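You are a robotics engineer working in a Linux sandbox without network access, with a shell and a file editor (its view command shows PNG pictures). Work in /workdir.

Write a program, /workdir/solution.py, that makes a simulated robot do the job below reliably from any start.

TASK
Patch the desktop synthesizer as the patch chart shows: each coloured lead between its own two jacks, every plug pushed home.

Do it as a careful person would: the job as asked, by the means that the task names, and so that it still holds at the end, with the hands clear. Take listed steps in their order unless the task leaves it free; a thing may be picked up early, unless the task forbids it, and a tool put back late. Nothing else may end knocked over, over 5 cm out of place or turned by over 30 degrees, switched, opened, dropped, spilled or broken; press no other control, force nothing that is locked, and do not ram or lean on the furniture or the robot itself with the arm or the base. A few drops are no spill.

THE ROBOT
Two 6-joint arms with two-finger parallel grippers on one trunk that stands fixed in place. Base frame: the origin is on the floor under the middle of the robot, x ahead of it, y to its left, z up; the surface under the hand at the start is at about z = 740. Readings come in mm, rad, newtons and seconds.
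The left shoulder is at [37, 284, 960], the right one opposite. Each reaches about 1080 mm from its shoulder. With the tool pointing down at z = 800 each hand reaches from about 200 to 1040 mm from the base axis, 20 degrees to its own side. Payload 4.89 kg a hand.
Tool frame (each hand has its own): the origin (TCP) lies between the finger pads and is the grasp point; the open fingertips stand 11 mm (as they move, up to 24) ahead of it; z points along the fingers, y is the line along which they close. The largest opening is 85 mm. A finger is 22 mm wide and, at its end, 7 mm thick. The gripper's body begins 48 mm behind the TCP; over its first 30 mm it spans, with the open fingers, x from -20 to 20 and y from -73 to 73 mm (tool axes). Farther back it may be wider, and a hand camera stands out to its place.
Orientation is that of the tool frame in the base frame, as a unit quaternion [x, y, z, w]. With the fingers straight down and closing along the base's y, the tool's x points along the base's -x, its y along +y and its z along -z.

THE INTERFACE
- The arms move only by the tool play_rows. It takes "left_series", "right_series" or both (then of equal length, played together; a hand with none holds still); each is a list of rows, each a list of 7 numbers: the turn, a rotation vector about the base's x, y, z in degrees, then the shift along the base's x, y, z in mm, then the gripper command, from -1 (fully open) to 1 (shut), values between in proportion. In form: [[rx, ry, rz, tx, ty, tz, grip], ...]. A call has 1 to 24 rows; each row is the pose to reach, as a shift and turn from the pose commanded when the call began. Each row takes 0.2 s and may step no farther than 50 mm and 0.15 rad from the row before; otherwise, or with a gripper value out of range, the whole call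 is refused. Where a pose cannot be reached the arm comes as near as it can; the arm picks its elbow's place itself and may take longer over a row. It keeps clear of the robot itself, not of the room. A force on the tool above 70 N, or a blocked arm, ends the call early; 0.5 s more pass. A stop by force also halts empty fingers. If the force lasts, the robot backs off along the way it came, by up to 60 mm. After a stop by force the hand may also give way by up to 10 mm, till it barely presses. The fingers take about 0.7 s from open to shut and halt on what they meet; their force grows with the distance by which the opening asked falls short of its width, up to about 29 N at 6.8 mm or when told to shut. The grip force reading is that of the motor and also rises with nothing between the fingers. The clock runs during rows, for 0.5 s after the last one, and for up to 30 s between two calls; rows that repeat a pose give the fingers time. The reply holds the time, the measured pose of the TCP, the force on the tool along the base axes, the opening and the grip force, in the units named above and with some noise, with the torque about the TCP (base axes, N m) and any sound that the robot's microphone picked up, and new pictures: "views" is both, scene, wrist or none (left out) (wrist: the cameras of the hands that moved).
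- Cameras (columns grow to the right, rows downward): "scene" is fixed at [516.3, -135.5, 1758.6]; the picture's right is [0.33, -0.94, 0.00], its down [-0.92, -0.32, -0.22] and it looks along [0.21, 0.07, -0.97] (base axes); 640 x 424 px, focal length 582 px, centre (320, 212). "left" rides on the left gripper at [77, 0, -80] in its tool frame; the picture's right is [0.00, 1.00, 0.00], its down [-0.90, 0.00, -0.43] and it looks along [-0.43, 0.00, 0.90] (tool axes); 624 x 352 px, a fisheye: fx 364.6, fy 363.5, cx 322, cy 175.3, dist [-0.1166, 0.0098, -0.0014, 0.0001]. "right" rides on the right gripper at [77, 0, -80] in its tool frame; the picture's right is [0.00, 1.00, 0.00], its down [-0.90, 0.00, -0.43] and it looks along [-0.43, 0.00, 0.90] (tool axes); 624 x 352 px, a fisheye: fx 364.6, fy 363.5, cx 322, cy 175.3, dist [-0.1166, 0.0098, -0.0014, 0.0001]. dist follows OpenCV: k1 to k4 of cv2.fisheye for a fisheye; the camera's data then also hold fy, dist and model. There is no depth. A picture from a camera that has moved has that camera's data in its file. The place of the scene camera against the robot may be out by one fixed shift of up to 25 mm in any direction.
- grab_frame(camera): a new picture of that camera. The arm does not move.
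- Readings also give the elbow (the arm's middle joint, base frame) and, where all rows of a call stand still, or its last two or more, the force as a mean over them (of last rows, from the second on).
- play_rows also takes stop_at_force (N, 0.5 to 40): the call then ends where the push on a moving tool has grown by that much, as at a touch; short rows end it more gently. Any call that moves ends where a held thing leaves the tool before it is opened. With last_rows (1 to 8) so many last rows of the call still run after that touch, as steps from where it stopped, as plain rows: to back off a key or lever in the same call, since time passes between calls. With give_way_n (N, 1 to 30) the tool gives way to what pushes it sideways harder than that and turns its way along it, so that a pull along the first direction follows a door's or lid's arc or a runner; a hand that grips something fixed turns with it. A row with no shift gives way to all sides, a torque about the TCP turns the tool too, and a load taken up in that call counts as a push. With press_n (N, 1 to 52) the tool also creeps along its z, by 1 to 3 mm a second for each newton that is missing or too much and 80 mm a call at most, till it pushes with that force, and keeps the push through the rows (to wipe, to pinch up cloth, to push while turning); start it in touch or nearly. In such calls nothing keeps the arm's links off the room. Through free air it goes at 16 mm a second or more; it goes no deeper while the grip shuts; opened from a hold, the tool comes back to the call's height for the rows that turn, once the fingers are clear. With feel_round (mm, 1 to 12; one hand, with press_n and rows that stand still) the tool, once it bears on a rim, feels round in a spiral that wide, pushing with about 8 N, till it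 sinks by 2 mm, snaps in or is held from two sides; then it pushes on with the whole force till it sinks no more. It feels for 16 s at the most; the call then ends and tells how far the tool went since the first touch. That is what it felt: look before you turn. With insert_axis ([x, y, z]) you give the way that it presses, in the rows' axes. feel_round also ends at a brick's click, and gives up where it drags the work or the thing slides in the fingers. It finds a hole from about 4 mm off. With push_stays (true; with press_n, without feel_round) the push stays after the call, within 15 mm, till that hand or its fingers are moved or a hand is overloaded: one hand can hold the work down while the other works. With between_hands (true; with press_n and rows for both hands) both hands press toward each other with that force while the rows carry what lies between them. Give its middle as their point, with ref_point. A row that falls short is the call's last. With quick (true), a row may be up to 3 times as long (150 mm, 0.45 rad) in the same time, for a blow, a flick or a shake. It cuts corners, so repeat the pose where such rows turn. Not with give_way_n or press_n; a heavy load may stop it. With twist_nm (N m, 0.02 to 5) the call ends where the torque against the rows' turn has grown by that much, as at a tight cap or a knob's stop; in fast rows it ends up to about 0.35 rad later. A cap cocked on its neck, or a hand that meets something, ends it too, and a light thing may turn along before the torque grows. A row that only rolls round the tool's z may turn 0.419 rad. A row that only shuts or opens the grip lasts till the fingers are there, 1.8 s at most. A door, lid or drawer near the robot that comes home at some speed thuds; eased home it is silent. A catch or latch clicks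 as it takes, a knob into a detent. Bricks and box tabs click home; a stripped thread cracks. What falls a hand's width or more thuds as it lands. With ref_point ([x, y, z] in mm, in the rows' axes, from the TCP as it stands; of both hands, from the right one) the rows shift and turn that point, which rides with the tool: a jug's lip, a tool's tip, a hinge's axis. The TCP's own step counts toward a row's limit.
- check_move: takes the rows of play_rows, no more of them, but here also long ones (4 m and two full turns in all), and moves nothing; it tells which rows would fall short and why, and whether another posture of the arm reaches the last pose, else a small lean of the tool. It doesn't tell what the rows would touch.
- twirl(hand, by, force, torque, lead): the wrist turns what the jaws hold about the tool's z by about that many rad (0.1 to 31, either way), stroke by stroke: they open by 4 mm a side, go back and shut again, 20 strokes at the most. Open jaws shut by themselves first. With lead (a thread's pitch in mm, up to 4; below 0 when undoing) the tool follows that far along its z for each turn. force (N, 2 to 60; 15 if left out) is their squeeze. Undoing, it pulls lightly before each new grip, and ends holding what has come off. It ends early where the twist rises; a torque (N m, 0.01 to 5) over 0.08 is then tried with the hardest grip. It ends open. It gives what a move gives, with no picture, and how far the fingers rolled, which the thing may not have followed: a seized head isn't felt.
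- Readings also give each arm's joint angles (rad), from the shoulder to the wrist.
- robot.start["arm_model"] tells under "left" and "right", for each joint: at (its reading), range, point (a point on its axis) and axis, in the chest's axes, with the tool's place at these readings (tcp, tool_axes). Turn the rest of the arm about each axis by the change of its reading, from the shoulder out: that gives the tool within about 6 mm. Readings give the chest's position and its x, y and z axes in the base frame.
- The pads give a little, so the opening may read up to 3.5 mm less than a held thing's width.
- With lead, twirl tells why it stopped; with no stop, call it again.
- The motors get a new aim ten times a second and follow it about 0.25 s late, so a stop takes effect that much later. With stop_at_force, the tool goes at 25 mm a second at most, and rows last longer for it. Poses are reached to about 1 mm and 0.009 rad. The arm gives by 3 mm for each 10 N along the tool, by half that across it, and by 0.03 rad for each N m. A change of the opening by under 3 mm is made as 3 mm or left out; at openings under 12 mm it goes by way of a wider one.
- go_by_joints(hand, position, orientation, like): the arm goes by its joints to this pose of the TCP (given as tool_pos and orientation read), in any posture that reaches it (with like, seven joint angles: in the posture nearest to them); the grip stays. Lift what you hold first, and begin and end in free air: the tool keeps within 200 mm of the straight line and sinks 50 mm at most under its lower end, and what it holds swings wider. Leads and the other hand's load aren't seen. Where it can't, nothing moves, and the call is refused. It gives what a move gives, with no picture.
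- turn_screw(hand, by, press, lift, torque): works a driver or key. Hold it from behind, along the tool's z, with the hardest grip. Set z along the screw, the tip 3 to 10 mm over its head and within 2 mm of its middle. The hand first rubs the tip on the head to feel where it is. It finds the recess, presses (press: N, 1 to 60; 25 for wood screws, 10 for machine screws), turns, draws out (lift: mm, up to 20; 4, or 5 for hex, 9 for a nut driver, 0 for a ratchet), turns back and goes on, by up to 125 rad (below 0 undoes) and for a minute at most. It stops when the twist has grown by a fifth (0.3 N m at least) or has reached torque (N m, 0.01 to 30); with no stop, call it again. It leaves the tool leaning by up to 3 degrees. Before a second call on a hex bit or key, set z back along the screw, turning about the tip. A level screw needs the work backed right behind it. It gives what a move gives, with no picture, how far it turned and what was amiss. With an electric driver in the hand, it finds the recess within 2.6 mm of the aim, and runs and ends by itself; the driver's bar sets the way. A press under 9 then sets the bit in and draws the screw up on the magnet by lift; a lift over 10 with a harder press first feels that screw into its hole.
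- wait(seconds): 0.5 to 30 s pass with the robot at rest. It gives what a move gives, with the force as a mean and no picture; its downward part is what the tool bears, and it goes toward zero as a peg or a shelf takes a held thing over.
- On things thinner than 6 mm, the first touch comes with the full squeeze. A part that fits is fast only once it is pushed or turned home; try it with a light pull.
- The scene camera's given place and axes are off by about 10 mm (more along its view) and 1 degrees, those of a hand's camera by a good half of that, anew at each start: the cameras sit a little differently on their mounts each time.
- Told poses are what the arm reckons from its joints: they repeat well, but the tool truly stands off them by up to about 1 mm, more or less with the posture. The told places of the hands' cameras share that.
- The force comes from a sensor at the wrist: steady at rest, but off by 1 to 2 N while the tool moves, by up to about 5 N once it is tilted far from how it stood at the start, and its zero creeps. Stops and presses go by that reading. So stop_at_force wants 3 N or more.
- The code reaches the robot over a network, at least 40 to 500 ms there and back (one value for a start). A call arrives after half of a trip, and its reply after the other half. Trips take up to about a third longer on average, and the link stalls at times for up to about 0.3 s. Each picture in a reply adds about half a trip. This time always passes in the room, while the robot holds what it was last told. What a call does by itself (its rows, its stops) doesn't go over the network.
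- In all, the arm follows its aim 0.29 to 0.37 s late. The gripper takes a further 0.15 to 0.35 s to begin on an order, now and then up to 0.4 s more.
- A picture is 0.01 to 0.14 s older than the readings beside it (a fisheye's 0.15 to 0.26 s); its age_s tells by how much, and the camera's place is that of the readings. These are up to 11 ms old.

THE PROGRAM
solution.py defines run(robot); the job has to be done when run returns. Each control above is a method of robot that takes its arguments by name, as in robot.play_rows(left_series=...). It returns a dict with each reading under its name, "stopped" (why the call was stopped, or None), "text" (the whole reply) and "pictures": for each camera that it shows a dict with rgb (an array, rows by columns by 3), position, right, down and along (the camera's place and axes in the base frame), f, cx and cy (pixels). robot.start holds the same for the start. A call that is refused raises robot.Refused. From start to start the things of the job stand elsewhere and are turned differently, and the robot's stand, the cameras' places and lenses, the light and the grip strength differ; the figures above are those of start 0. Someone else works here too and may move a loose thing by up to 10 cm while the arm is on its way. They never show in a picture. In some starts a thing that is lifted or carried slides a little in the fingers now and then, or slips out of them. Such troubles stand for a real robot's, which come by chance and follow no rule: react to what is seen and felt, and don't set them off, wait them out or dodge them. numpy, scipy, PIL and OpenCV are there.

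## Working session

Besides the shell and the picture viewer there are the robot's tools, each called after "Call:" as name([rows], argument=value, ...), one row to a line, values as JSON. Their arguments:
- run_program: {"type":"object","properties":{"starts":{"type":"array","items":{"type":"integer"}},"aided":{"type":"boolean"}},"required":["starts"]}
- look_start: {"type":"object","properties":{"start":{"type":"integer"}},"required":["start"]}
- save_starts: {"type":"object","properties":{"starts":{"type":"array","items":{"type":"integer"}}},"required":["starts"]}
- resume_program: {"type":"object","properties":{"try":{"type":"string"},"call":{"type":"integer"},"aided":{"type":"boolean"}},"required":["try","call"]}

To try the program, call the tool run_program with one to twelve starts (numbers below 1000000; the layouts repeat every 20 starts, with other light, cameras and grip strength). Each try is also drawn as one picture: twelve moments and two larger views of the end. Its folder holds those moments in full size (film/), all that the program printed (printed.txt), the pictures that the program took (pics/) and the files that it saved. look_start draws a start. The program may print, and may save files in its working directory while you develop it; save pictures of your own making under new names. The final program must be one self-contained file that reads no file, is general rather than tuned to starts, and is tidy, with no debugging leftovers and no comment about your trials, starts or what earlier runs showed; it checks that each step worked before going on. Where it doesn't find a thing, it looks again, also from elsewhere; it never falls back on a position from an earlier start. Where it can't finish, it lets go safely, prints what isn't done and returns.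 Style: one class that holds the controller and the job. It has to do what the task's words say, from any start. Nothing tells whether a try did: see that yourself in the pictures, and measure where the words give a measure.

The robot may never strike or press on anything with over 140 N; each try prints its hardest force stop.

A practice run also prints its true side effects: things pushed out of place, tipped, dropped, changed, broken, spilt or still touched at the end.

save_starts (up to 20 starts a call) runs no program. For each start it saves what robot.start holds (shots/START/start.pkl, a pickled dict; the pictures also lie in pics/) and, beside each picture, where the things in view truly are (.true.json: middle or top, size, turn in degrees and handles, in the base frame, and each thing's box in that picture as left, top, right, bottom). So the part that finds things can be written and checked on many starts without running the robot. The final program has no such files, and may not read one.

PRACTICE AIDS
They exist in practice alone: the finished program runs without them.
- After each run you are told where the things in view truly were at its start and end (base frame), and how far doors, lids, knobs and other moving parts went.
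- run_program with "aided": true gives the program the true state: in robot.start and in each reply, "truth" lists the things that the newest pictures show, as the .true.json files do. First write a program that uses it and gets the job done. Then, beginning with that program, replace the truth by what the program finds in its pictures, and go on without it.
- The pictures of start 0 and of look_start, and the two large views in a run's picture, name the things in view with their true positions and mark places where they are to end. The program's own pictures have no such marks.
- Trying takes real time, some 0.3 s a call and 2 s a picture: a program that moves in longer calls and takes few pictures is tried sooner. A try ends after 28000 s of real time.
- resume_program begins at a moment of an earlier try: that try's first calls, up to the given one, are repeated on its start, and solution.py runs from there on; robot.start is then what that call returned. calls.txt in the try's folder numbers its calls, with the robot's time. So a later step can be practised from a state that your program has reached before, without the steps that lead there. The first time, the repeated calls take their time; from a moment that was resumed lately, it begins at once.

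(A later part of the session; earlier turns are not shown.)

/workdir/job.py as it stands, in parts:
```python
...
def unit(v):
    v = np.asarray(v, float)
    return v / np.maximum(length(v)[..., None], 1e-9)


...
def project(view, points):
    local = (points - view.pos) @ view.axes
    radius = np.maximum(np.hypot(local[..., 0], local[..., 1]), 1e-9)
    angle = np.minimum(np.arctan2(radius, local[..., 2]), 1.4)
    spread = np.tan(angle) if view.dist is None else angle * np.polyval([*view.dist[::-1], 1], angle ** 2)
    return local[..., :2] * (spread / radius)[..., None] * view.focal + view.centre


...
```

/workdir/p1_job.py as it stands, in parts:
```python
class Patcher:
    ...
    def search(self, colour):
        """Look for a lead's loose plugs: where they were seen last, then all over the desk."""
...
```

```bash
cd /workdir; grep -v candidate runs/011_start0/notes.txt | cut -c1-210 | head -150
```

```text
[5|16|v4] calibrated left [ 1.34 -2.09  1.94 -0.48  0.34 -0.64] [ 735.01 -155.92  790.88    4.07] True
[6|20|v5] chart [ 904.33 -149.17    1.2 ] {'red': [0, 2], 'blue': [1, 6], 'yellow': [3, 8], 'green': [9, 10], 'white': [7, 11]}
[11|37|v9] calibrated right [ 8.16  3.33 -4.98 -0.27 -0.57 -0.01] [ 735.26 -156.5   790.23    3.35] True
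[11|37|v9] ==== plug_one red
[16|52|v14] examined red mid [ 682.9 -390.6  745.9] head 201 el 0.0 sc 0.92 [0.91 0.9 ] free z 745.7 el 0.9 sc 0.93 || red along -0.9 side 0.7 z -0.1 tilt 90
[16|52|v14] grasp right slant 39 depth 5 roll 0 cost -4.2
[17|56|v15] last look red mid [ 682.8 -390.6  745.9] head 201 el 0.0 sc 0.92 [0.91 0.91 0.9 ] free z 745.7 el 0.6 sc 0.93 || red along -0.8 side 0.7 z -0.1 tilt 90
[19|59|v15] down [-0.14 -0.37  0.09] [ 0.27 -0.09 -0.71]
[20|62|v15] closed 11.50 hold [ 6.7  0.  32.5] 39.0 hold [ 7.   0.  32.4] 39.0
[21|63|v16]     held truth red true-est [-1.49  0.06 -0.6 ] tilt 90 yaw 111.00 est tilt 90.0 open 11.50
[21|63|v16] insert red (1, 0) yaw 3.35
[22|68|v17]     held truth red true-est [-3.07 -0.49 -1.  ] tilt 25 yaw 85.00 est tilt 0.2 open 11.50
[22|68|v18] registered [0 1 2 3 4 5 6 7] [-0.33  0.68  0.42] [ 0.06 -0.25 -0.12 -0.29  0.29  0.08 -0.27 -0.4   0.24  0.18  0.04  0.11  0.11  0.3  -0.02  0.36 -0.07  0.14  0.21]
[23|70|v19]     held truth red true-est [-3.03 -0.19 -0.44] tilt 25 yaw 85.00 est tilt 0.1 open 11.50
[24|71|v19]   press [-0.01  0.11  0.  ] 3.50 tip [ 0.42 -0.08 -1.94] force [0.33 0.07 2.3 ] False
[25|73|v19]   press [-0.01  0.11  0.  ] 8 tip [ 1.6   0.25 -2.85] force [ 2.42  0.64 10.68] False
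[26|74|v19]   press [0.96 0.36 0.  ] 8 tip [ 2.19  0.31 -3.51] force [ 1.73  0.15 10.09] False
[27|76|v19]   press [1.65 0.42 0.  ] 8 tip [ 2.19  0.31 -3.61] force [1.93 0.25 9.88] False
[28|78|v19]   press [2.42 0.52 0.  ] 21.00 tip [  3.72   0.53 -15.55] force [ 2.12  0.25 10.57] False
[29|79|v19]   press [3.27 0.62 0.  ] 24.00 tip [  3.79   0.52 -15.62] force [-0.92 -0.91 16.91] False
[32|84|v19]   press [1.99 0.11 0.  ] 3.50 tip [ 2.22 -0.09 -3.5 ] force [ 0.34  0.2  -0.37] False
[33|85|v19]   press [1.99 0.11 0.  ] 8 tip [ 2.02 -0.08 -7.9 ] force [-0.27  0.74 -0.43] False
[34|87|v19]   press [1.99 0.11 0.  ] 21.00 tip [  2.77  -0.11 -15.71] force [-1.37 -0.47  9.17] False
[35|89|v19]   press [ 1.44 -0.08  0.  ] 24.00 tip [  2.86  -0.02 -15.66] force [ 1.17  0.17 15.56] False
[38|93|v19]   press [-2.01  0.11  0.  ] 3.50 tip [-1.92 -0.65 -3.6 ] force [-0.14  0.18 -0.31] False
[39|95|v19]   press [-2.01  0.11  0.  ] 8 tip [-1.83 -0.86 -7.5 ] force [ 0.02  0.53 -0.28] False
[40|97|v19]   press [-2.01  0.11  0.  ] 21.00 tip [ -1.82   0.15 -15.91] force [-0.92 -0.51  9.35] False
[41|98|v19]   press [-2.38 -0.1   0.  ] 24.00 tip [ -1.75  -0.04 -15.92] force [-1.49 -0.97 15.31] False
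[44|103|v19]   press [-0.01  1.61  0.  ] 3.50 tip [-0.1   1.35 -3.5 ] force [-0.45  0.38  0.1 ] False
[45|105|v19]   press [-0.01  1.61  0.  ] 8 tip [ 0.1   1.34 -8.  ] force [-0.58  0.32  0.13] False
[46|107|v19]   press [-0.01  1.61  0.  ] 21.00 tip [  0.34   1.22 -15.81] force [-1.83 -0.55  9.12] False
[47|108|v19]   press [-0.74  1.39  0.  ] 24.00 tip [  0.6    1.21 -15.72] force [ 0.59  0.17 15.42] False
[50|113|v19]   press [-0.01 -1.39  0.  ] 3.50 tip [-0.36 -1.34 -3.9 ] force [-0.16  0.69 -0.28] False
[51|114|v19]   press [-0.01 -1.39  0.  ] 8 tip [-0.36 -1.44 -7.8 ] force [-0.21  0.29 -0.32] False
[52|116|v19]   press [-0.01 -1.39  0.  ] 21.00 tip [ -0.    -1.26 -15.81] force [-0.97 -0.42  8.96] False
[53|118|v19]   press [-0.4  -1.56  0.  ] 24.00 tip [  0.08  -1.26 -15.82] force [-1.34 -0.93 15.07] False
[56|122|v19]   press [3.99 0.11 0.  ] 3.50 tip [ 4.29 -0.61 -3.5 ] force [-0.31 -0.18 -0.3 ] False
[57|124|v19]   press [3.99 0.11 0.  ] 8 tip [ 4.29 -0.61 -7.9 ] force [-0.15  0.12 -0.04] False
[58|126|v19]   press [3.99 0.11 0.  ] 21.00 tip [  4.53  -0.41 -15.87] force [-1.23 -2.3   9.51] False
[59|128|v19]   press [ 3.5  -0.81  0.  ] 24.00 tip [  4.55  -0.32 -15.86] force [ 1.15  0.37 15.92] False
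[62|132|v19]   press [-4.01  0.11  0.  ] 3.50 tip [-3.6  -0.25 -3.6 ] force [-0.7   0.47  0.  ] False
[63|134|v19]   press [-4.01  0.11  0.  ] 8 tip [-3.61 -0.35 -7.6 ] force [0.2  0.51 0.05] False
[64|136|v19]   press [-4.01  0.11  0.  ] 21.00 tip [ -3.14  -0.17 -15.71] force [-1.26 -0.08  9.6 ] False
[65|137|v19]   press [-4.51  0.08  0.  ] 24.00 tip [ -3.    -0.28 -15.62] force [ 0.58  0.02 15.23] False
[68|142|v19]   press [1.99 1.61 0.  ] 3.50 tip [ 2.11  1.42 -3.4 ] force [-0.52  0.32  0.25] False
[69|144|v19]   press [1.99 1.61 0.  ] 8 tip [ 2.01  1.43 -8.  ] force [-0.04  0.53  0.21] False
[70|146|v19]   press [1.99 1.61 0.  ] 21.00 tip [  2.42   1.11 -15.67] force [-1.36 -0.38  9.27] False
[71|147|v19]   press [1.44 1.46 0.  ] 24.00 tip [  2.52   1.01 -15.66] force [-1.75 -0.86 15.6 ] False
[74|152|v19]   press [ 1.99 -1.39  0.  ] 3.50 tip [ 1.99 -2.28 -3.2 ] force [-0.47  0.66 -0.08] False
[75|153|v19]   press [ 1.99 -1.39  0.  ] 8 tip [ 2.1  -2.18 -7.8 ] force [-0.52  0.39  0.05] False
[76|155|v19]   press [ 1.99 -1.39  0.  ] 21.00 tip [  1.99  -1.48 -16.01] force [-1.98 -0.25  9.29] False
[77|157|v19]   press [ 1.2  -1.49  0.  ] 24.00 tip [  2.14  -1.48 -15.98] force [-2.26 -0.73 15.65] False
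[80|162|v19]   press [-2.01  1.61  0.  ] 3.50 tip [-1.81  1.15 -3.5 ] force [-0.62  0.43  0.29] False
[81|163|v19]   press [-2.01  1.61  0.  ] 8 tip [-1.71  1.24 -7.5 ] force [-0.66  0.24  0.12] False
[82|165|v19]   press [-2.01  1.61  0.  ] 21.00 tip [ -1.65   1.25 -15.61] force [-1.31 -0.6   9.45] False
[83|167|v19]   press [-2.53  1.37  0.  ] 24.00 tip [ -1.6    1.34 -15.58] force [-1.66 -1.2  15.57] False
[86|171|v19]   press [-2.01 -1.39  0.  ] 3.50 tip [-2.15 -1.24 -3.4 ] force [-0.43  0.73  0.31] False
[87|173|v19]   press [-2.01 -1.39  0.  ] 8 tip [-2.26 -1.23 -8.1 ] force [-0.53  0.32 -0.11] False
[88|175|v19]   press [-2.01 -1.39  0.  ] 21.00 tip [ -1.91  -1.35 -16.01] force [-1.51 -0.02  9.39] False
[89|176|v19]   press [-2.62 -1.4   0.  ] 24.00 tip [ -1.87  -1.45 -15.98] force [-2.18 -0.6  15.  ] False
[91|180|v19] TROUBLE the red plug didn't go into its jack
[96|191|v19] ==== plug_one red
[101|207|v24] examined red mid [ 674.3 -417.1  747.8] head 137 el -16.3 sc 0.85 [0.85 0.83] || red along 0.4 side -0.1 z -0.7 tilt 74
[101|207|v24] grasp right slant 50 depth 8 roll 0 cost -9.2
[102|210|v25] last look red mid [ 674.4 -417.2  747.8] head 137 el -16.8 sc 0.85 [0.85 0.83 0.84] || red along 0.3 side -0.0 z -0.8 tilt 74
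[104|213|v25] down [ 0.1  -0.03 -0.09] [0.22 0.13 0.37]
[105|215|v25] closed 11.50 hold [ 5.7  0.  31.5] 49.8 hold [ 5.5  0.  31.5] 50.0
[106|217|v26]     held truth red true-est [-0.17  0.21  0.28] tilt 75 yaw 30.00 est tilt 73.2 open 11.50
[106|217|v26] insert red (1, 0) yaw 3.35
[107|221|v27]     held truth red true-est [-0.88  0.04 -0.13] tilt 2 yaw 44.00 est tilt 0.1 open 11.50
[107|221|v28] registered [0 1 2 3 4 5 6 7] [-0.47  0.35 -0.  ] [ 0.16 -0.28 -0.12 -0.35  0.17  0.14 -0.21 -0.22  0.26  0.09 -0.14  0.17  0.27  0.29 -0.02  0.2  -0.09  0.07 -0.  ]
[108|223|v29]     held truth red true-est [-0.65  0.34 -0.4 ] tilt 2 yaw 44.00 est tilt 0.2 open 11.50
[109|225|v29]   press [-0.77  0.42  0.  ] 3.50 tip [-0.24  0.34 -0.12] force [-0.09 -1.04  6.55] False
[112|229|v29]   press [1.23 0.42 0.  ] 3.50 tip [ 1.67  0.22 -2.6 ] force [-0.41 -2.06  2.05] False
[113|230|v29]   press [1.23 0.42 0.  ] 8 tip [ 1.66  0.11 -7.19] force [-0.32 -0.97  3.84] False
[114|232|v29]   press [1.23 0.42 0.  ] 21.00 tip [  1.79   0.12 -14.19] force [-1.21 -2.2  13.86] True
[115|234|v30]     held truth red true-est [-1.56 -0.17 -0.  ] tilt 2 yaw 44.00 est tilt 0.2 open 11.50
[117|237|v30] ==== plug_one red
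[122|251|v35] examined red mid [ 766.7 -330.4  748.8] head 201 el 7.6 sc 0.88 [0.89 0.84] || red along -0.4 side 0.4 z 2.1 tilt 97
[122|251|v35] TROUBLE the red plug can't be grasped
[123|254|v35] ==== plug_one red
[128|269|v40] examined red mid [ 766.5 -330.4  748.6] head 201 el 7.4 sc 0.89 [0.88 0.88] || red along -0.3 side 0.3 z 1.8 tilt 97
[128|269|v40] TROUBLE the red plug can't be grasped
[129|271|v40] ==== plug_one red
[134|286|v45] examined red mid [ 766.9 -330.4  748.2] head 201 el 6.2 sc 0.89 [0.87 0.88] || red along -0.8 side 0.5 z 1.4 tilt 97
[134|286|v45] TROUBLE the red plug can't be grasped
[135|288|v45] ==== plug_one yellow
[140|305|v50] examined yellow mid [ 719.6 -474.9  745.9] head 167 el 0.0 sc 0.87 [0.88 0.84] free z 746.1 el 1.7 sc 0.88 || yel along -1.7 side 0.0 z -0.1 tilt 90
[140|305|v50] grasp right slant 45 depth 5 roll 0 cost -7.4
[141|308|v51] last look yellow mid [ 719.4 -475.1  745.9] head 167 el 0.0 sc 0.88 [0.87 0.84 0.88] free z 746.2 el 1.6 sc 0.88 || yel along -1.5 side 0.3 z -0.1 tilt 90
[143|311|v51] down [ 0.54 -0.04 -0.06] [ 0.17 -0.39  0.49]
[144|313|v51] closed 11.50 hold [ 5.3  0.  33.5] 45.1 hold [ 4.9  0.  33.2] 45.0
[145|315|v52]     held truth yel true-est [-1.53  0.49 -0.3 ] tilt 90 yaw 77.00 est tilt 90.0 open 11.50
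[145|315|v52] insert yellow (4, 0) yaw 3.35
[146|319|v53]     held truth yel true-est [-1.16 -0.08 -1.7 ] tilt 1 yaw 93.00 est tilt 0.3 open 11.50
[146|319|v54] registered [ 4  5  6  7  8  9 10 11 12 13] [0.2  0.33 0.18] [ 0.22 -0.19 -0.11 -0.4   0.23 -0.07 -0.29 -0.37  0.46  0.25 -0.18 -0.22  0.31  0.19 -0.25  0.35  0.16  0.35  0.06  0.2   0.04  0.07  0.
[147|321|v55]     held truth yel true-est [-1.06 -0.11 -1.5 ] tilt 1 yaw 93.00 est tilt 0.3 open 11.50
[148|323|v55]   press [-0.14  0.04  0.  ] 3.50 tip [ 0.41  0.14 -2.02] force [0.94 0.47 2.91] False
[149|324|v55]   press [-0.14  0.04  0.  ] 8 tip [ 0.51 -0.06 -6.22] force [-0.39 -0.1   4.  ] False
[150|326|v55]   press [-0.14  0.04  0.  ] 21.00 tip [  1.35   0.2  -13.21] force [-1.69 -0.85 15.8 ] True
[151|328|v56]     held truth yel true-est [-0.83 -0.53 -1.09] tilt 1 yaw 93.00 est tilt 0.2 open 11.50
[153|332|v56] ==== plug_one yellow
[158|348|v61] examined yellow mid [ 715.9 -425.3  745.9] head 237 el 0.0 sc 0.85 [0.84 0.85] free z 746.7 el 0.7 sc 0.86 || yel along -0.5 side 0.7 z -0.1 tilt 90
[158|348|v61] grasp right slant 39 depth 5 roll 0 cost -6.8
[159|352|v62] last look yellow mid [ 715.9 -425.4  745.9] head 237 el 0.0 sc 0.87 [0.84 0.85 0.87] free z 746.6 el 0.4 sc 0.87 || yel along -0.3 side 0.7 z -0.1 tilt 90
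[161|355|v62] down [ 0.38 -0.04 -0.61] [0.   0.22 0.43]
[162|357|v62] closed 11.50 hold [ 7.4  0.  32.2] 39.1 hold [ 7.   0.  32.4] 39.0
[163|359|v63]     held truth yel true-est [-0.87  0.09  0.6 ] tilt 90 yaw -33.00 est tilt 90.0 open 11.50
[163|359|v63] insert yellow (1, 1) yaw 3.35
[164|363|v64]     held truth yel true-est [-0.73  0.21 -1.36] tilt 1 yaw -45.00 est tilt 0.1 open 11.50
[164|363|v65] registered [0 1 3 4 5 6 7] [-0.53  0.14  0.15] [ 0.2  -0.14 -0.08 -0.39 -0.19 -0.    0.12  0.11  0.03  0.03  0.11  0.22 -0.02  0.18 -0.11  0.03  0.07]
[165|365|v66]     held truth yel true-est [-0.63  0.51 -1.16] tilt 1 yaw -45.00 est tilt 0.1 open 11.50
[166|367|v66]   press [-0.7   0.65  0.  ] 3.50 tip [ 0.28  0.31 -2.67] force [ 1.12 -0.59  2.55] False
[167|369|v66]   press [-0.7   0.65  0.  ] 8 tip [ 0.2   0.61 -6.87] force [-0.1  -0.19  3.31] False
[168|371|v66]   press [-0.7   0.65  0.  ] 21.00 tip [  0.61   0.11 -13.59] force [-0.25 -1.03 14.86] True
[169|372|v67]     held truth yel true-est [-1.25 -0.02 -0.8 ] tilt 1 yaw -45.00 est tilt 0.3 open 11.50
[171|377|v67] ==== plug_one blue
[177|396|v72] examined blue mid [605.4  90.5 745.9] head 173 el 0.0 sc 0.80 [0.77 0.81] free z 746.6 el 0.5 sc 0.80 || blu along -1.4 side 0.1 z -0.1 tilt 90
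[177|396|v72] grasp left slant 50 depth 5 roll 0 cost -7.8
[178|399|v73] last look blue mid [605.1  90.5 745.9] head 173 el 0.0 sc 0.83 [0.76 0.81 0.86] free z 747.2 el 1.3 sc 0.83 || blu along -1.1 side 0.1 z -0.1 tilt 90
[180|402|v73] down [ 0.32 -0.23 -0.25] [-0.24  0.28  0.32]
[181|404|v73] closed 11.50 hold [ 3.7  0.  33.7] 49.8 hold [ 3.2  0.  33.5] 50.0
[182|406|v74]     held truth blu true-est [-1.57  0.15  0.17] tilt 90 yaw 83.00 est tilt 89.9 open 11.50
[182|406|v74] insert blue (3, 0) yaw 3.35
[183|411|v75]     held truth blu true-est [-0.37  0.14 -0.78] tilt 1 yaw 94.00 est tilt 0.1 open 11.50
[183|411|v76] registered [ 4  5  6  7  9 10 11] [ 0.3  -0.63  0.41] [-1.17  0.81  0.01  1.57 -0.56  0.24  0.8   0.2   0.44 -0.96 -1.11 -1.32 -0.11 -2.03  0.06 -0.13  0.2 ]
[184|413|v77]     held truth blu true-est [-0.37  0.04 -1.38] tilt 1 yaw 94.00 est tilt 0.1 open 11.50
[185|415|v77]   press [0.23 0.25 0.  ] 3.50 tip [-0.03  0.62 -2.34] force [0.17 1.77 2.6 ] False
[186|417|v77]   press [0.23 0.25 0.  ] 8 tip [-0.05  0.33 -6.84] force [0.58 1.31 3.19] False
[187|419|v77]   press [0.23 0.25 0.  ] 21.00 tip [  0.32   0.54 -14.24] force [-0.94  4.12 13.61] True
[188|420|v78]     held truth blu true-est [-0.58  0.22 -0.5 ] tilt 2 yaw 95.00 est tilt 0.3 open 11.50
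[190|424|v78] ==== plug_one blue
[195|440|v83] examined blue mid [649.2  75.3 750.1] head 131 el -14.8 sc 0.86 [0.83 0.87] || blu along -1.1 side -0.5 z 1.6 tilt 74
[195|440|v83] grasp left slant 39 depth 8 roll 0 cost -8.2
[196|443|v84] last look blue mid [649.2  75.5 750. ] head 131 el -14.8 sc 0.85 [0.83 0.87 0.81] || blu along -1.0 side -0.6 z 1.5 tilt 74
[198|447|v84] down [-0.03 -0.38  0.18] [ 0.18 -0.09 -0.1 ]
[199|449|v84] closed 11.20 hold [ 9.   0.  30.5] 39.0 hold [ 8.9  0.  30.1] 39.0
[200|451|v85]     held truth blu true-est [-0.47  0.47 -2.35] tilt 75 yaw 38.00 est tilt 75.2 open 11.20
[200|451|v85] insert blue (0, 1) yaw 3.35
[201|455|v86]     held truth blu true-est [ 0.91  0.6  -1.03] tilt 1 yaw 85.00 est tilt 0.0 open 11.20
[201|455|v87] registered [0 1 4 5] [ 0.12 -0.19  0.55] [-0.41  0.31  0.34  0.79 -0.78 -0.66  0.3  -0.9   0.02 -0.04  0.27]
[202|457|v88]     held truth blu true-est [ 0.81  0.5  -0.83] tilt 1 yaw 85.00 est tilt 0.0 open 11.20
[203|458|v88]   press [-0.05  0.04  0.  ] 3.50 tip [ 0.22 -0.09  0.17] force [-0.37 -0.04  6.77] False
[206|462|v88]   press [1.95 0.04 0.  ] 3.50 tip [ 2.41 -0.33  0.22] force [0.23 0.8  7.28] False
[209|466|v88]   press [-2.05  0.04  0.  ] 3.50 tip [-2.06  0.03 -2.41] force [-0.04  1.19  1.87] False
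[210|468|v88]   press [-2.05  0.04  0.  ] 8 tip [-2.06 -0.06 -6.76] force [0.45 0.41 2.98] False
[211|470|v88]   press [-2.05  0.04  0.  ] 21.00 tip [ -1.83  -0.15 -13.87] force [-0.51  1.97 14.01] True
[212|471|v89]     held truth blu true-est [ 0.95  0.64 -0.9 ] tilt 1 yaw 85.00 est tilt 0.2 open 11.20
[214|475|v89] ==== plug_one green
[219|491|v94] examined green mid [684.5  85.3 745.9] head 182 el 0.0 sc 0.91 [0.9 0.9] free z 746.4 el 1.0 sc 0.91 || gre along -1.5 side -0.2 z -0.1 tilt 90
```

View /workdir/runs/011_start0/film.png

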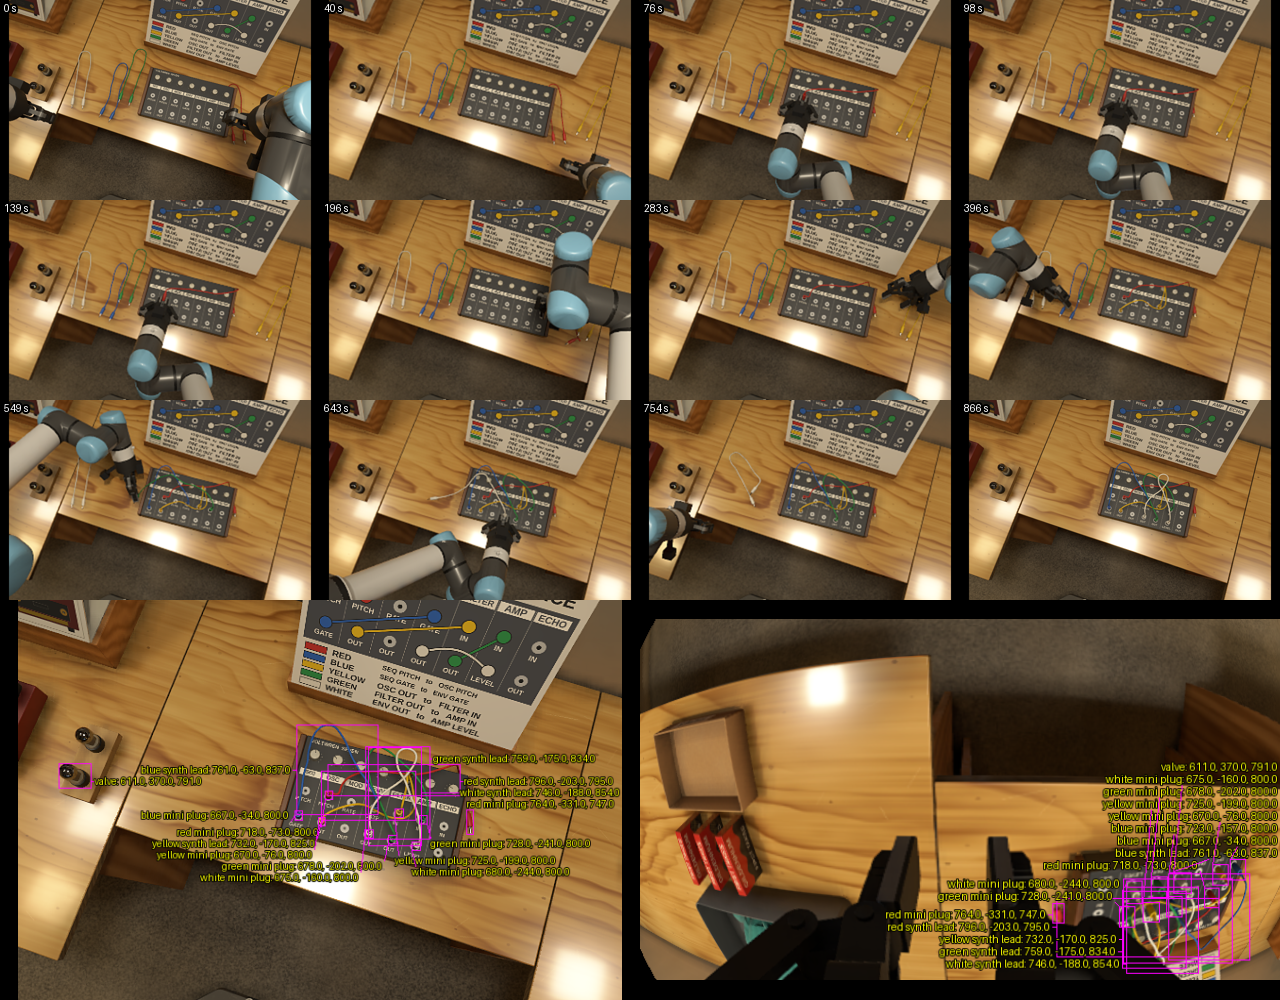

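```bash
cd /workdir; cat > sm.py <<'E'
import sys,re
lines=open(sys.argv[1]+'/notes.txt').read().split('\n')
lo,hi=(int(sys.argv[2]),int(sys.argv[3])) if len(sys.argv)>3 else (0,1e9)
out=[];n=0
for l in lines:
    m=re.match(r'\[(\d+)\|',l)
    if m: n=int(m[1])
    if not lo<=n<=hi: continue
    if any(k in l for k in ('candidate','closed','registered','====','chart','calibrated',' down ')): continue
    if 'press' in l:
        t=re.search(r'\] ([\d.]+) tip \[(.*?)\] force \[(.*?)\] (\w+)',l); s=' %g>%.1f/%.0fN%s'%(float(t[1]),-float(t[2].split()[2]),float(t[3].split()[2]),'!' if t[4]=='True' else '')
        if out and 'PRESS' in out[-1]: out[-1]=(out[-1]+s)[:200]
        else: out.append(l.split(']')[0]+'] PRESS'+s)
        continue
    l=re.sub(r' free z.*?\|\|',' ||',l); l=re.sub(r' +',' ',l).replace('held truth','H').replace('true-est ','')
    if ' H ' in l and out and (' H ' in out[-1] or 'PRESS' in out[-1]): continue
    out.append(l[:170])
print('\n'.join(out))
E
python3 sm.py runs/011_start0 214 500; echo; python3 sm.py runs/011_start15
```

```text
[219|491|v94] examined green mid [684.5 85.3 745.9] head 182 el 0.0 sc 0.91 [0.9 0.9] || gre along -1.5 side -0.2 z -0.1 tilt 90
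[219|491|v94] grasp left slant 39 depth 5 roll 0 cost -6.9
[220|493|v95] last look green mid [684.2 85.3 745.9] head 182 el 0.0 sc 0.91 [0.89 0.9 0.89] || gre along -1.3 side -0.1 z -0.1 tilt 90
[224|501|v96] H gre [-1.05 0.41 -0.4 ] tilt 90 yaw 91.00 est tilt 90.0 open 11.50
[224|501|v96] insert green (5, 0) yaw 3.35
[226|508|v97] H gre [-0.23 -0.33 -0.5 ] tilt 1 yaw 93.00 est tilt 0.2 open 11.50
[228|512|v99] PRESS 3.5>2.8/1N 8>4.6/5N 8>4.8/5N 8>4.8/5N 21>15.0/12N!
[240|542|v105] examined green mid [692.2 24.9 758.3] head 161 el -37.2 sc 0.89 [0.87 0.89] || gre along -1.9 side 0.3 z 2.1 tilt 53
[240|542|v105] grasp left slant 50 depth 8 roll 60 cost -4.5
[241|545|v106] last look green mid [692.2 24.9 758.1] head 161 el -37.1 sc 0.90 [0.88 0.88 0.89] || gre along -1.9 side 0.3 z 1.9 tilt 53
[245|552|v107] H gre [-1.53 0.22 -1.62] tilt 53 yaw -96.00 est tilt 52.9 open 11.20
[245|552|v107] insert green (4, 1) yaw 3.35
[246|558|v108] H gre [ 0.31 0.33 -2.14] tilt 1 yaw -6.00 est tilt 0.3 open 11.20
[248|562|v110] PRESS 3.5>-0.2/6N 3.5>-0.8/7N 3.5>2.4/2N 8>6.5/3N 21>13.4/14N!
[264|596|v116] examined white mid [617.9 210. 749.2] head 191 el 5.0 sc 0.73 [0.42 0.77] || whi along 0.2 side -0.6 z 3.4 tilt 90
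[264|596|v116] grasp left slant 39 depth 8 roll 0 cost -7.8
[265|600|v117] last look white mid [618. 210. 749.2] head 191 el 5.0 sc 0.68 [0.42 0.77 0.44] || whi along 0.1 side -0.6 z 3.4 tilt 90
[265|600|v117] TROUBLE the white plug has moved
[271|618|v122] examined white mid [618.1 210.1 749.4] head 189 el 6.0 sc 0.73 [0.71 0.74] || whi along 0.1 side -0.7 z 3.6 tilt 90
[271|618|v122] grasp left slant 39 depth 8 roll 0 cost -7.8
[272|622|v123] last look white mid [618.1 209.2 749.4] head 193 el 5.9 sc 0.71 [0.71 0.73 0.67] || whi along 0.3 side 0.2 z 3.6 tilt 90
[276|629|v124] H whi [-0.1 -0.51 -3.51] tilt 90 yaw 103.00 est tilt 84.0 open 11.50
[276|629|v124] insert white (3, 1) yaw 3.35
[277|635|v125] H whi [3.5 0.03 0.57] tilt 5 yaw 94.00 est tilt 0.0 open 11.50
[279|638|v127] PRESS 3.5>1.2/3N 8>1.5/10N 8>1.6/10N 8>1.6/10N 3.5>1.2/3N 8>1.4/10N 8>1.5/10N 8>1.5/10N 3.5>1.2/4N 8>1.5/10N 8>1.8/10N 8>1.8/10N 3.5>1.6/3N 8>1.8/10N 8>1.9/10N 8>1.8/10N 3.5>1.8/3N 8>2.
[346|740|v127] TROUBLE the white plug didn't go into its jack
[356|768|v132] examined white mid [698.2 117.4 751.1] head 158 el -11.6 sc 0.68 [0.55 0.79] || whi along -0.8 side -0.3 z 2.7 tilt 76
[356|768|v132] grasp left slant 45 depth 8 roll 0 cost -8.7
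[357|772|v133] last look white mid [698.2 116.9 750.3] head 159 el -14.0 sc 0.67 [0.55 0.79 0.53] || whi along -0.9 side 0.2 z 1.8 tilt 76
[361|779|v134] H whi [-0.78 0.27 -2.49] tilt 76 yaw 80.00 est tilt 76.0 open 11.50
[361|779|v134] insert white (3, 1) yaw 3.35
[362|784|v135] H whi [ 2.26 0.4 -1.12] tilt 2 yaw 136.00 est tilt 0.2 open 11.50
[364|788|v137] PRESS 3.5>-0.6/7N 3.5>-0.3/6N 3.5>2.5/2N 8>6.8/3N 21>14.8/14N!
[380|821|v143] examined white mid [637.1 96.8 750. ] head 123 el -14.7 sc 0.81 [0.74 0.86] || whi along -0.9 side 0.3 z 1.5 tilt 74
[380|821|v143] grasp left slant 50 depth 8 roll 0 cost -9.1
[381|825|v144] last look white mid [636.8 96.9 750.1] head 123 el -14.3 sc 0.79 [0.74 0.85 0.73] || whi along -0.7 side 0.5 z 1.6 tilt 74
[385|832|v145] H whi [-0.89 0.59 -2.08] tilt 75 yaw 30.00 est tilt 75.7 open 11.20
[385|832|v145] insert white (5, 1) yaw 3.35
[387|839|v146] H whi [ 1.18 0.68 -1.11] tilt 1 yaw 84.00 est tilt 0.1 open 11.20
[389|843|v148] PRESS 3.5>-0.4/6N 3.5>-0.2/4N 3.5>1.1/3N 8>1.2/11N 8>6.3/2N 21>14.0/10N!


[16|49|v14] examined red mid [ 567. -239.7 745.9] head 205 el 0.0 sc 0.90 [0.9 0.88] || red along -1.7 side -0.8 z -0.1 tilt 90
[16|49|v14] grasp right slant 39 depth 5 roll 0 cost -4.2
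[17|52|v15] last look red mid [ 566.7 -239.8 745.9] head 205 el 0.0 sc 0.90 [0.89 0.89 0.88] || red along -1.4 side -0.9 z -0.1 tilt 90
[21|59|v16] H red [-0.92 -0.93 -0.02] tilt 91 yaw 115.00 est tilt 89.6 open 11.50
[21|59|v16] insert red (1, 0) yaw -2.95
[22|63|v17] H red [-4.47 -0.67 -1.09] tilt 34 yaw 92.00 est tilt 0.1 open 11.20
[24|66|v19] PRESS 3.5>2.8/1N 8>3.3/10N 8>3.3/10N 8>3.3/10N 21>12.6/16N 24>12.6/22N 3.5>3.6/-0N 8>8.0/-0N 21>12.5/15N 24>12.4/20N 3.5>3.2/-0N 8>7.9/-0N 21>12.5/14N 24>12.5/20N 3.5>3.3/-0N 8>8.3/0N 21>1
[91|170|v19] TROUBLE the red plug didn't go into its jack
[101|199|v24] examined red mid [ 641.4 -406.1 745.9] head 190 el 0.0 sc 0.68 [0.6 0.76] || red along -1.3 side 0.7 z -0.1 tilt 90
[101|199|v24] grasp right slant 50 depth 5 roll 0 cost -7.8
[102|202|v25] last look red mid [ 641.2 -405.9 745.9] head 189 el 0.0 sc 0.70 [0.6 0.76 0.75] || red along -1.1 side 0.4 z -0.1 tilt 90
[106|209|v26] H red [-5.91 -0.7 3.07] tilt 86 yaw 107.00 est tilt 89.6 open 11.20
[106|209|v26] insert red (1, 0) yaw -2.95
[107|213|v27] H red [-2.96 -0.05 -6.91] tilt 4 yaw 149.00 est tilt 0.1 open 11.20
[109|217|v29] PRESS 3.5>-1.7/8N 3.5>0.9/4N 3.5>-2.2/9N 3.5>-1.8/8N 3.5>-1.4/8N 3.5>1.3/4N 8>2.6/9N 8>2.6/9N 8>2.6/9N 3.5>-2.5/9N 3.5>1.0/4N 8>1.0/12N 8>1.1/12N 8>1.7/11N 3.5>1.2/3N 8>2.4/10N 8>2.4/9N 
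[150|270|v29] TROUBLE the red plug didn't go into its jack
[160|298|v34] examined red mid [ 623.4 -409.1 748.4] head 131 el -13.2 sc 0.76 [0.75 0.75] || red along 0.3 side -1.7 z -0.1 tilt 74
[160|298|v34] grasp right slant 50 depth 8 roll 0 cost -9.1
[161|303|v35] last look red mid [ 623.4 -409.1 748.4] head 131 el -13.2 sc 0.74 [0.75 0.75 0.69] || red along 0.3 side -1.7 z -0.1 tilt 74
[165|310|v36] H red [ 0.55 -0.91 -1.03] tilt 81 yaw -152.00 est tilt 76.8 open 11.50
[165|310|v36] insert red (1, 0) yaw -2.95
[166|314|v37] H red [ 0.71 -0.45 0.05] tilt 5 yaw -148.00 est tilt 0.2 open 11.50
[168|317|v39] PRESS 3.5>0.7/6N 3.5>0.5/6N 3.5>0.6/6N 3.5>0.5/6N 3.5>3.0/2N 8>4.9/5N 8>4.9/6N 8>5.1/6N 21>10.9/19N 24>15.9/16N!
[193|360|v45] TROUBLE the red plug isn't where it was seen
[200|380|v50] examined red mid [730.2 -61.4 815.8] head 338 el -50.2 sc 0.83 [0.8 0.81] || red along -10.4 side 1.0 z 14.2 tilt 1
[200|380|v50] grasp left slant 50 depth 8 roll -24 cost -6.4
[202|388|v51] last look red mid [730.6 -60.9 815.1] head 340 el -53.1 sc 0.70 [0.76 0.81 0.58] || red along -10.2 side 1.3 z 13.5 tilt 1
[206|396|v52] H red [ -2.65 -2.45 -16.25] tilt 10 yaw -119.00 est tilt 36.9 open 6.40
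[206|396|v52] TROUBLE the red plug isn't in the fingers as it should be
[211|407|v52] PLAY the left hand was held up (None)
[211|407|v52] Traceback (most recent call last):
 File "solution.py", line 995, in work
 self.plug_one(colour)
 ~~~~~~~~~~~~~^^^^^^^^
 File "solution.py", line 1054, in plug_one
 try: return super().plug_one(colour)
 ~~~~~~~~~~~~~~~~^^^^^^^^
 File "solution.py", line 967, in plug_one
 self.take(grasp, colour, plug, views)
 ~~~~~~~~~^^^^^^^^^^^^^^^^^^^^^^^^^^^^
 File "solution.py", line 801, in take
 self.check_grip(hand, colour)
 ~~~~~~~~~~~~~~~^^^^^^^^^^^^^^
 File "solution.py", line 805, in check_grip
 raise RuntimeError(f"the {colour} plug isn't in the fingers as it should be")
RuntimeError: the red plug isn't in the fingers as it should be

During handling of the above exception, another exception occurred:

Traceback (most recent call last):
 File "solution.py", line 1058, in run
 try: d.work()
 ~~~~~~^^
 File "solution.py", line 998, in work
 self.recover()
 ~~~~~~~~~~~~^^
 File "solution.py", line 943, in recover
 self.let_go(hand)
 ~~~~~~~~~~~^^^^^^
 File "solution.py", line 812, in let_go
 self.shift(hand, -45 * self.aim[hand][1][:, 2], 15)
 ~~~~~~~~~~^^^^^^^^^^^^^^^^^^^^^^^^^^^^^^^^^^^^^^^^^
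 File "solution.py", line 499, in shift
 return self.glide(hand, (self.aim[hand][0] + by, self.aim[hand][1]), step, **options)
 ~~~~~~~~~~^^^^^^^^^^^^^^^^^^^^^^^^^^^^^^^^^^^^^^^^^^^^^^^^^^^^^^^^^^^^^^^^^^^^
 File "solution.py", line 496, in glide
 return self.play(hand, [(tcp + (goal[0] - tcp) * k, from_rotvec(spin * k) @ axes) for k in shares], **options)
 ~~~~~~~~~^^^^^^^^^^^^^^^^^^^^^^^^^^^^^^^^^^^^^^^^^^^^^^^^^^^^^^^^^^^^^^^^^^^^^^^^^^^^^^^^^^^^^^^^^^^^^^
 File "solution.py", line 1042, in play
 try: r=super().play(hand,poses,rest,picture)
 ~~~~~~~~~~~~^^^^^^^^^^^^^^^^^^^^^^^^^
 File "solution.py", line 487, in play
 raise RuntimeError(f"the {hand} hand was held up ({reply['stopped']})")
RuntimeError: the left hand was held up (None)
```

View /workdir/runs/011_start15/film.png

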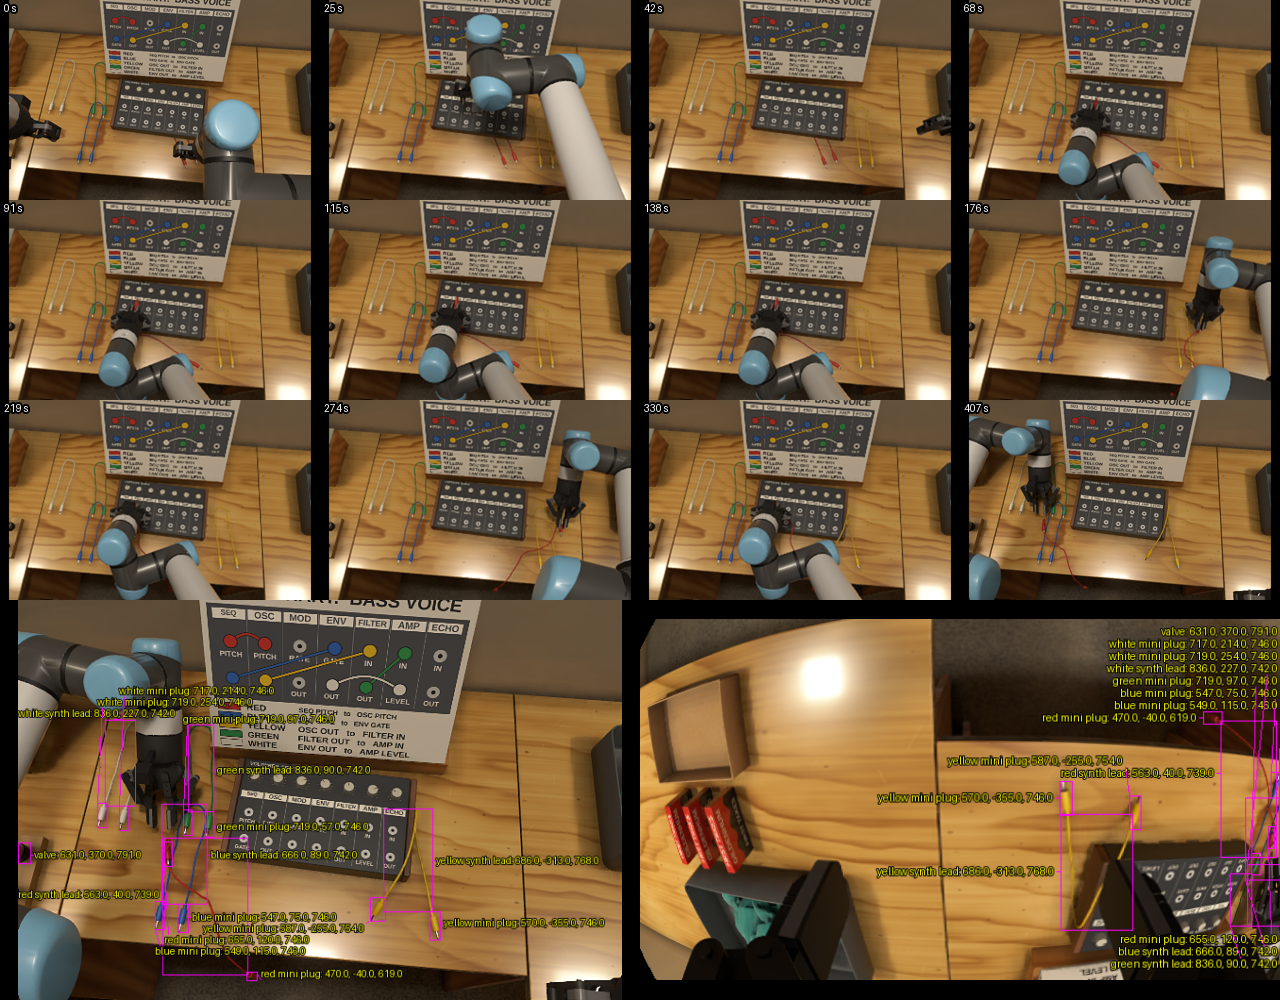

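```bash
cd /workdir; cat > vw.py <<'E'
from job import *
import pickle,sys,glob
def load(run,n): return pickle.load(open(glob.glob(f'runs/{run}*')[0]+'/views/%03d.pkl'%n,'rb'))
def outline(im,v,sh,pin,k,o,col=(0,255,255)):
    side=unit(np.cross(pin,sh-v.pos))
    pts=[(14,0),(14,1.75),(0,1.75),(0,5.9),(-24,5.9),(-24,3.6),(-34,2.4)]; pts=pts+[(s,-t) for s,t in pts[::-1]]
    P=(project(v,np.array([sh+s*pin+t*side for s,t in pts]))-o+0.5)*k-0.5
    cv2.polylines(im,[P.round().astype(np.int32)],True,col,1,cv2.LINE_AA)
def crop(v,centre,w,h,k,gamma=1):
    c=project(v,centre).round().astype(int); o=c-[w//2,h//2]
    im=cv2.getRectSubPix(v.rgb[...,::-1].copy(),(w,h),(o[0]+(w-1)/2,o[1]+(h-1)/2))
    im=(255*(im/255.)**gamma).astype(np.uint8)
    return cv2.resize(im,None,fx=k,fy=k,interpolation=cv2.INTER_CUBIC),o
def grid(ims,cols,out='tmp/a.png'):
    ims=list(ims)
    while len(ims)%cols: ims.append(ims[0]*0)
    cv2.imwrite(out,np.vstack([np.hstack(ims[i:i+cols]) for i in range(0,len(ims),cols)]))
def held(v):
    tcp,ax=v.tool; return tcp+ax@v.hold.shoulder, ax@v.hold.pin
E
cat > t11.py <<'E'
from vw import *
ims=[]
for run,n in [('011_start0',k) for k in (16,17,27,29,53,55,75,86,97,108,124,125,135,146)]+[('011_start15',k) for k in (17,26,27,37)]:
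    v=load(run,n); sh,pin=held(v)
    im,o=crop(v,sh-10*pin,110,170,2.5); outline(im,v,sh,pin,2.5,o); cv2.putText(im,str(n),(3,15),0,0.6,(0,255,0),2); ims.append(im)
grid(ims,6)
E
python3 t11.py
```

```text
(no output)
```

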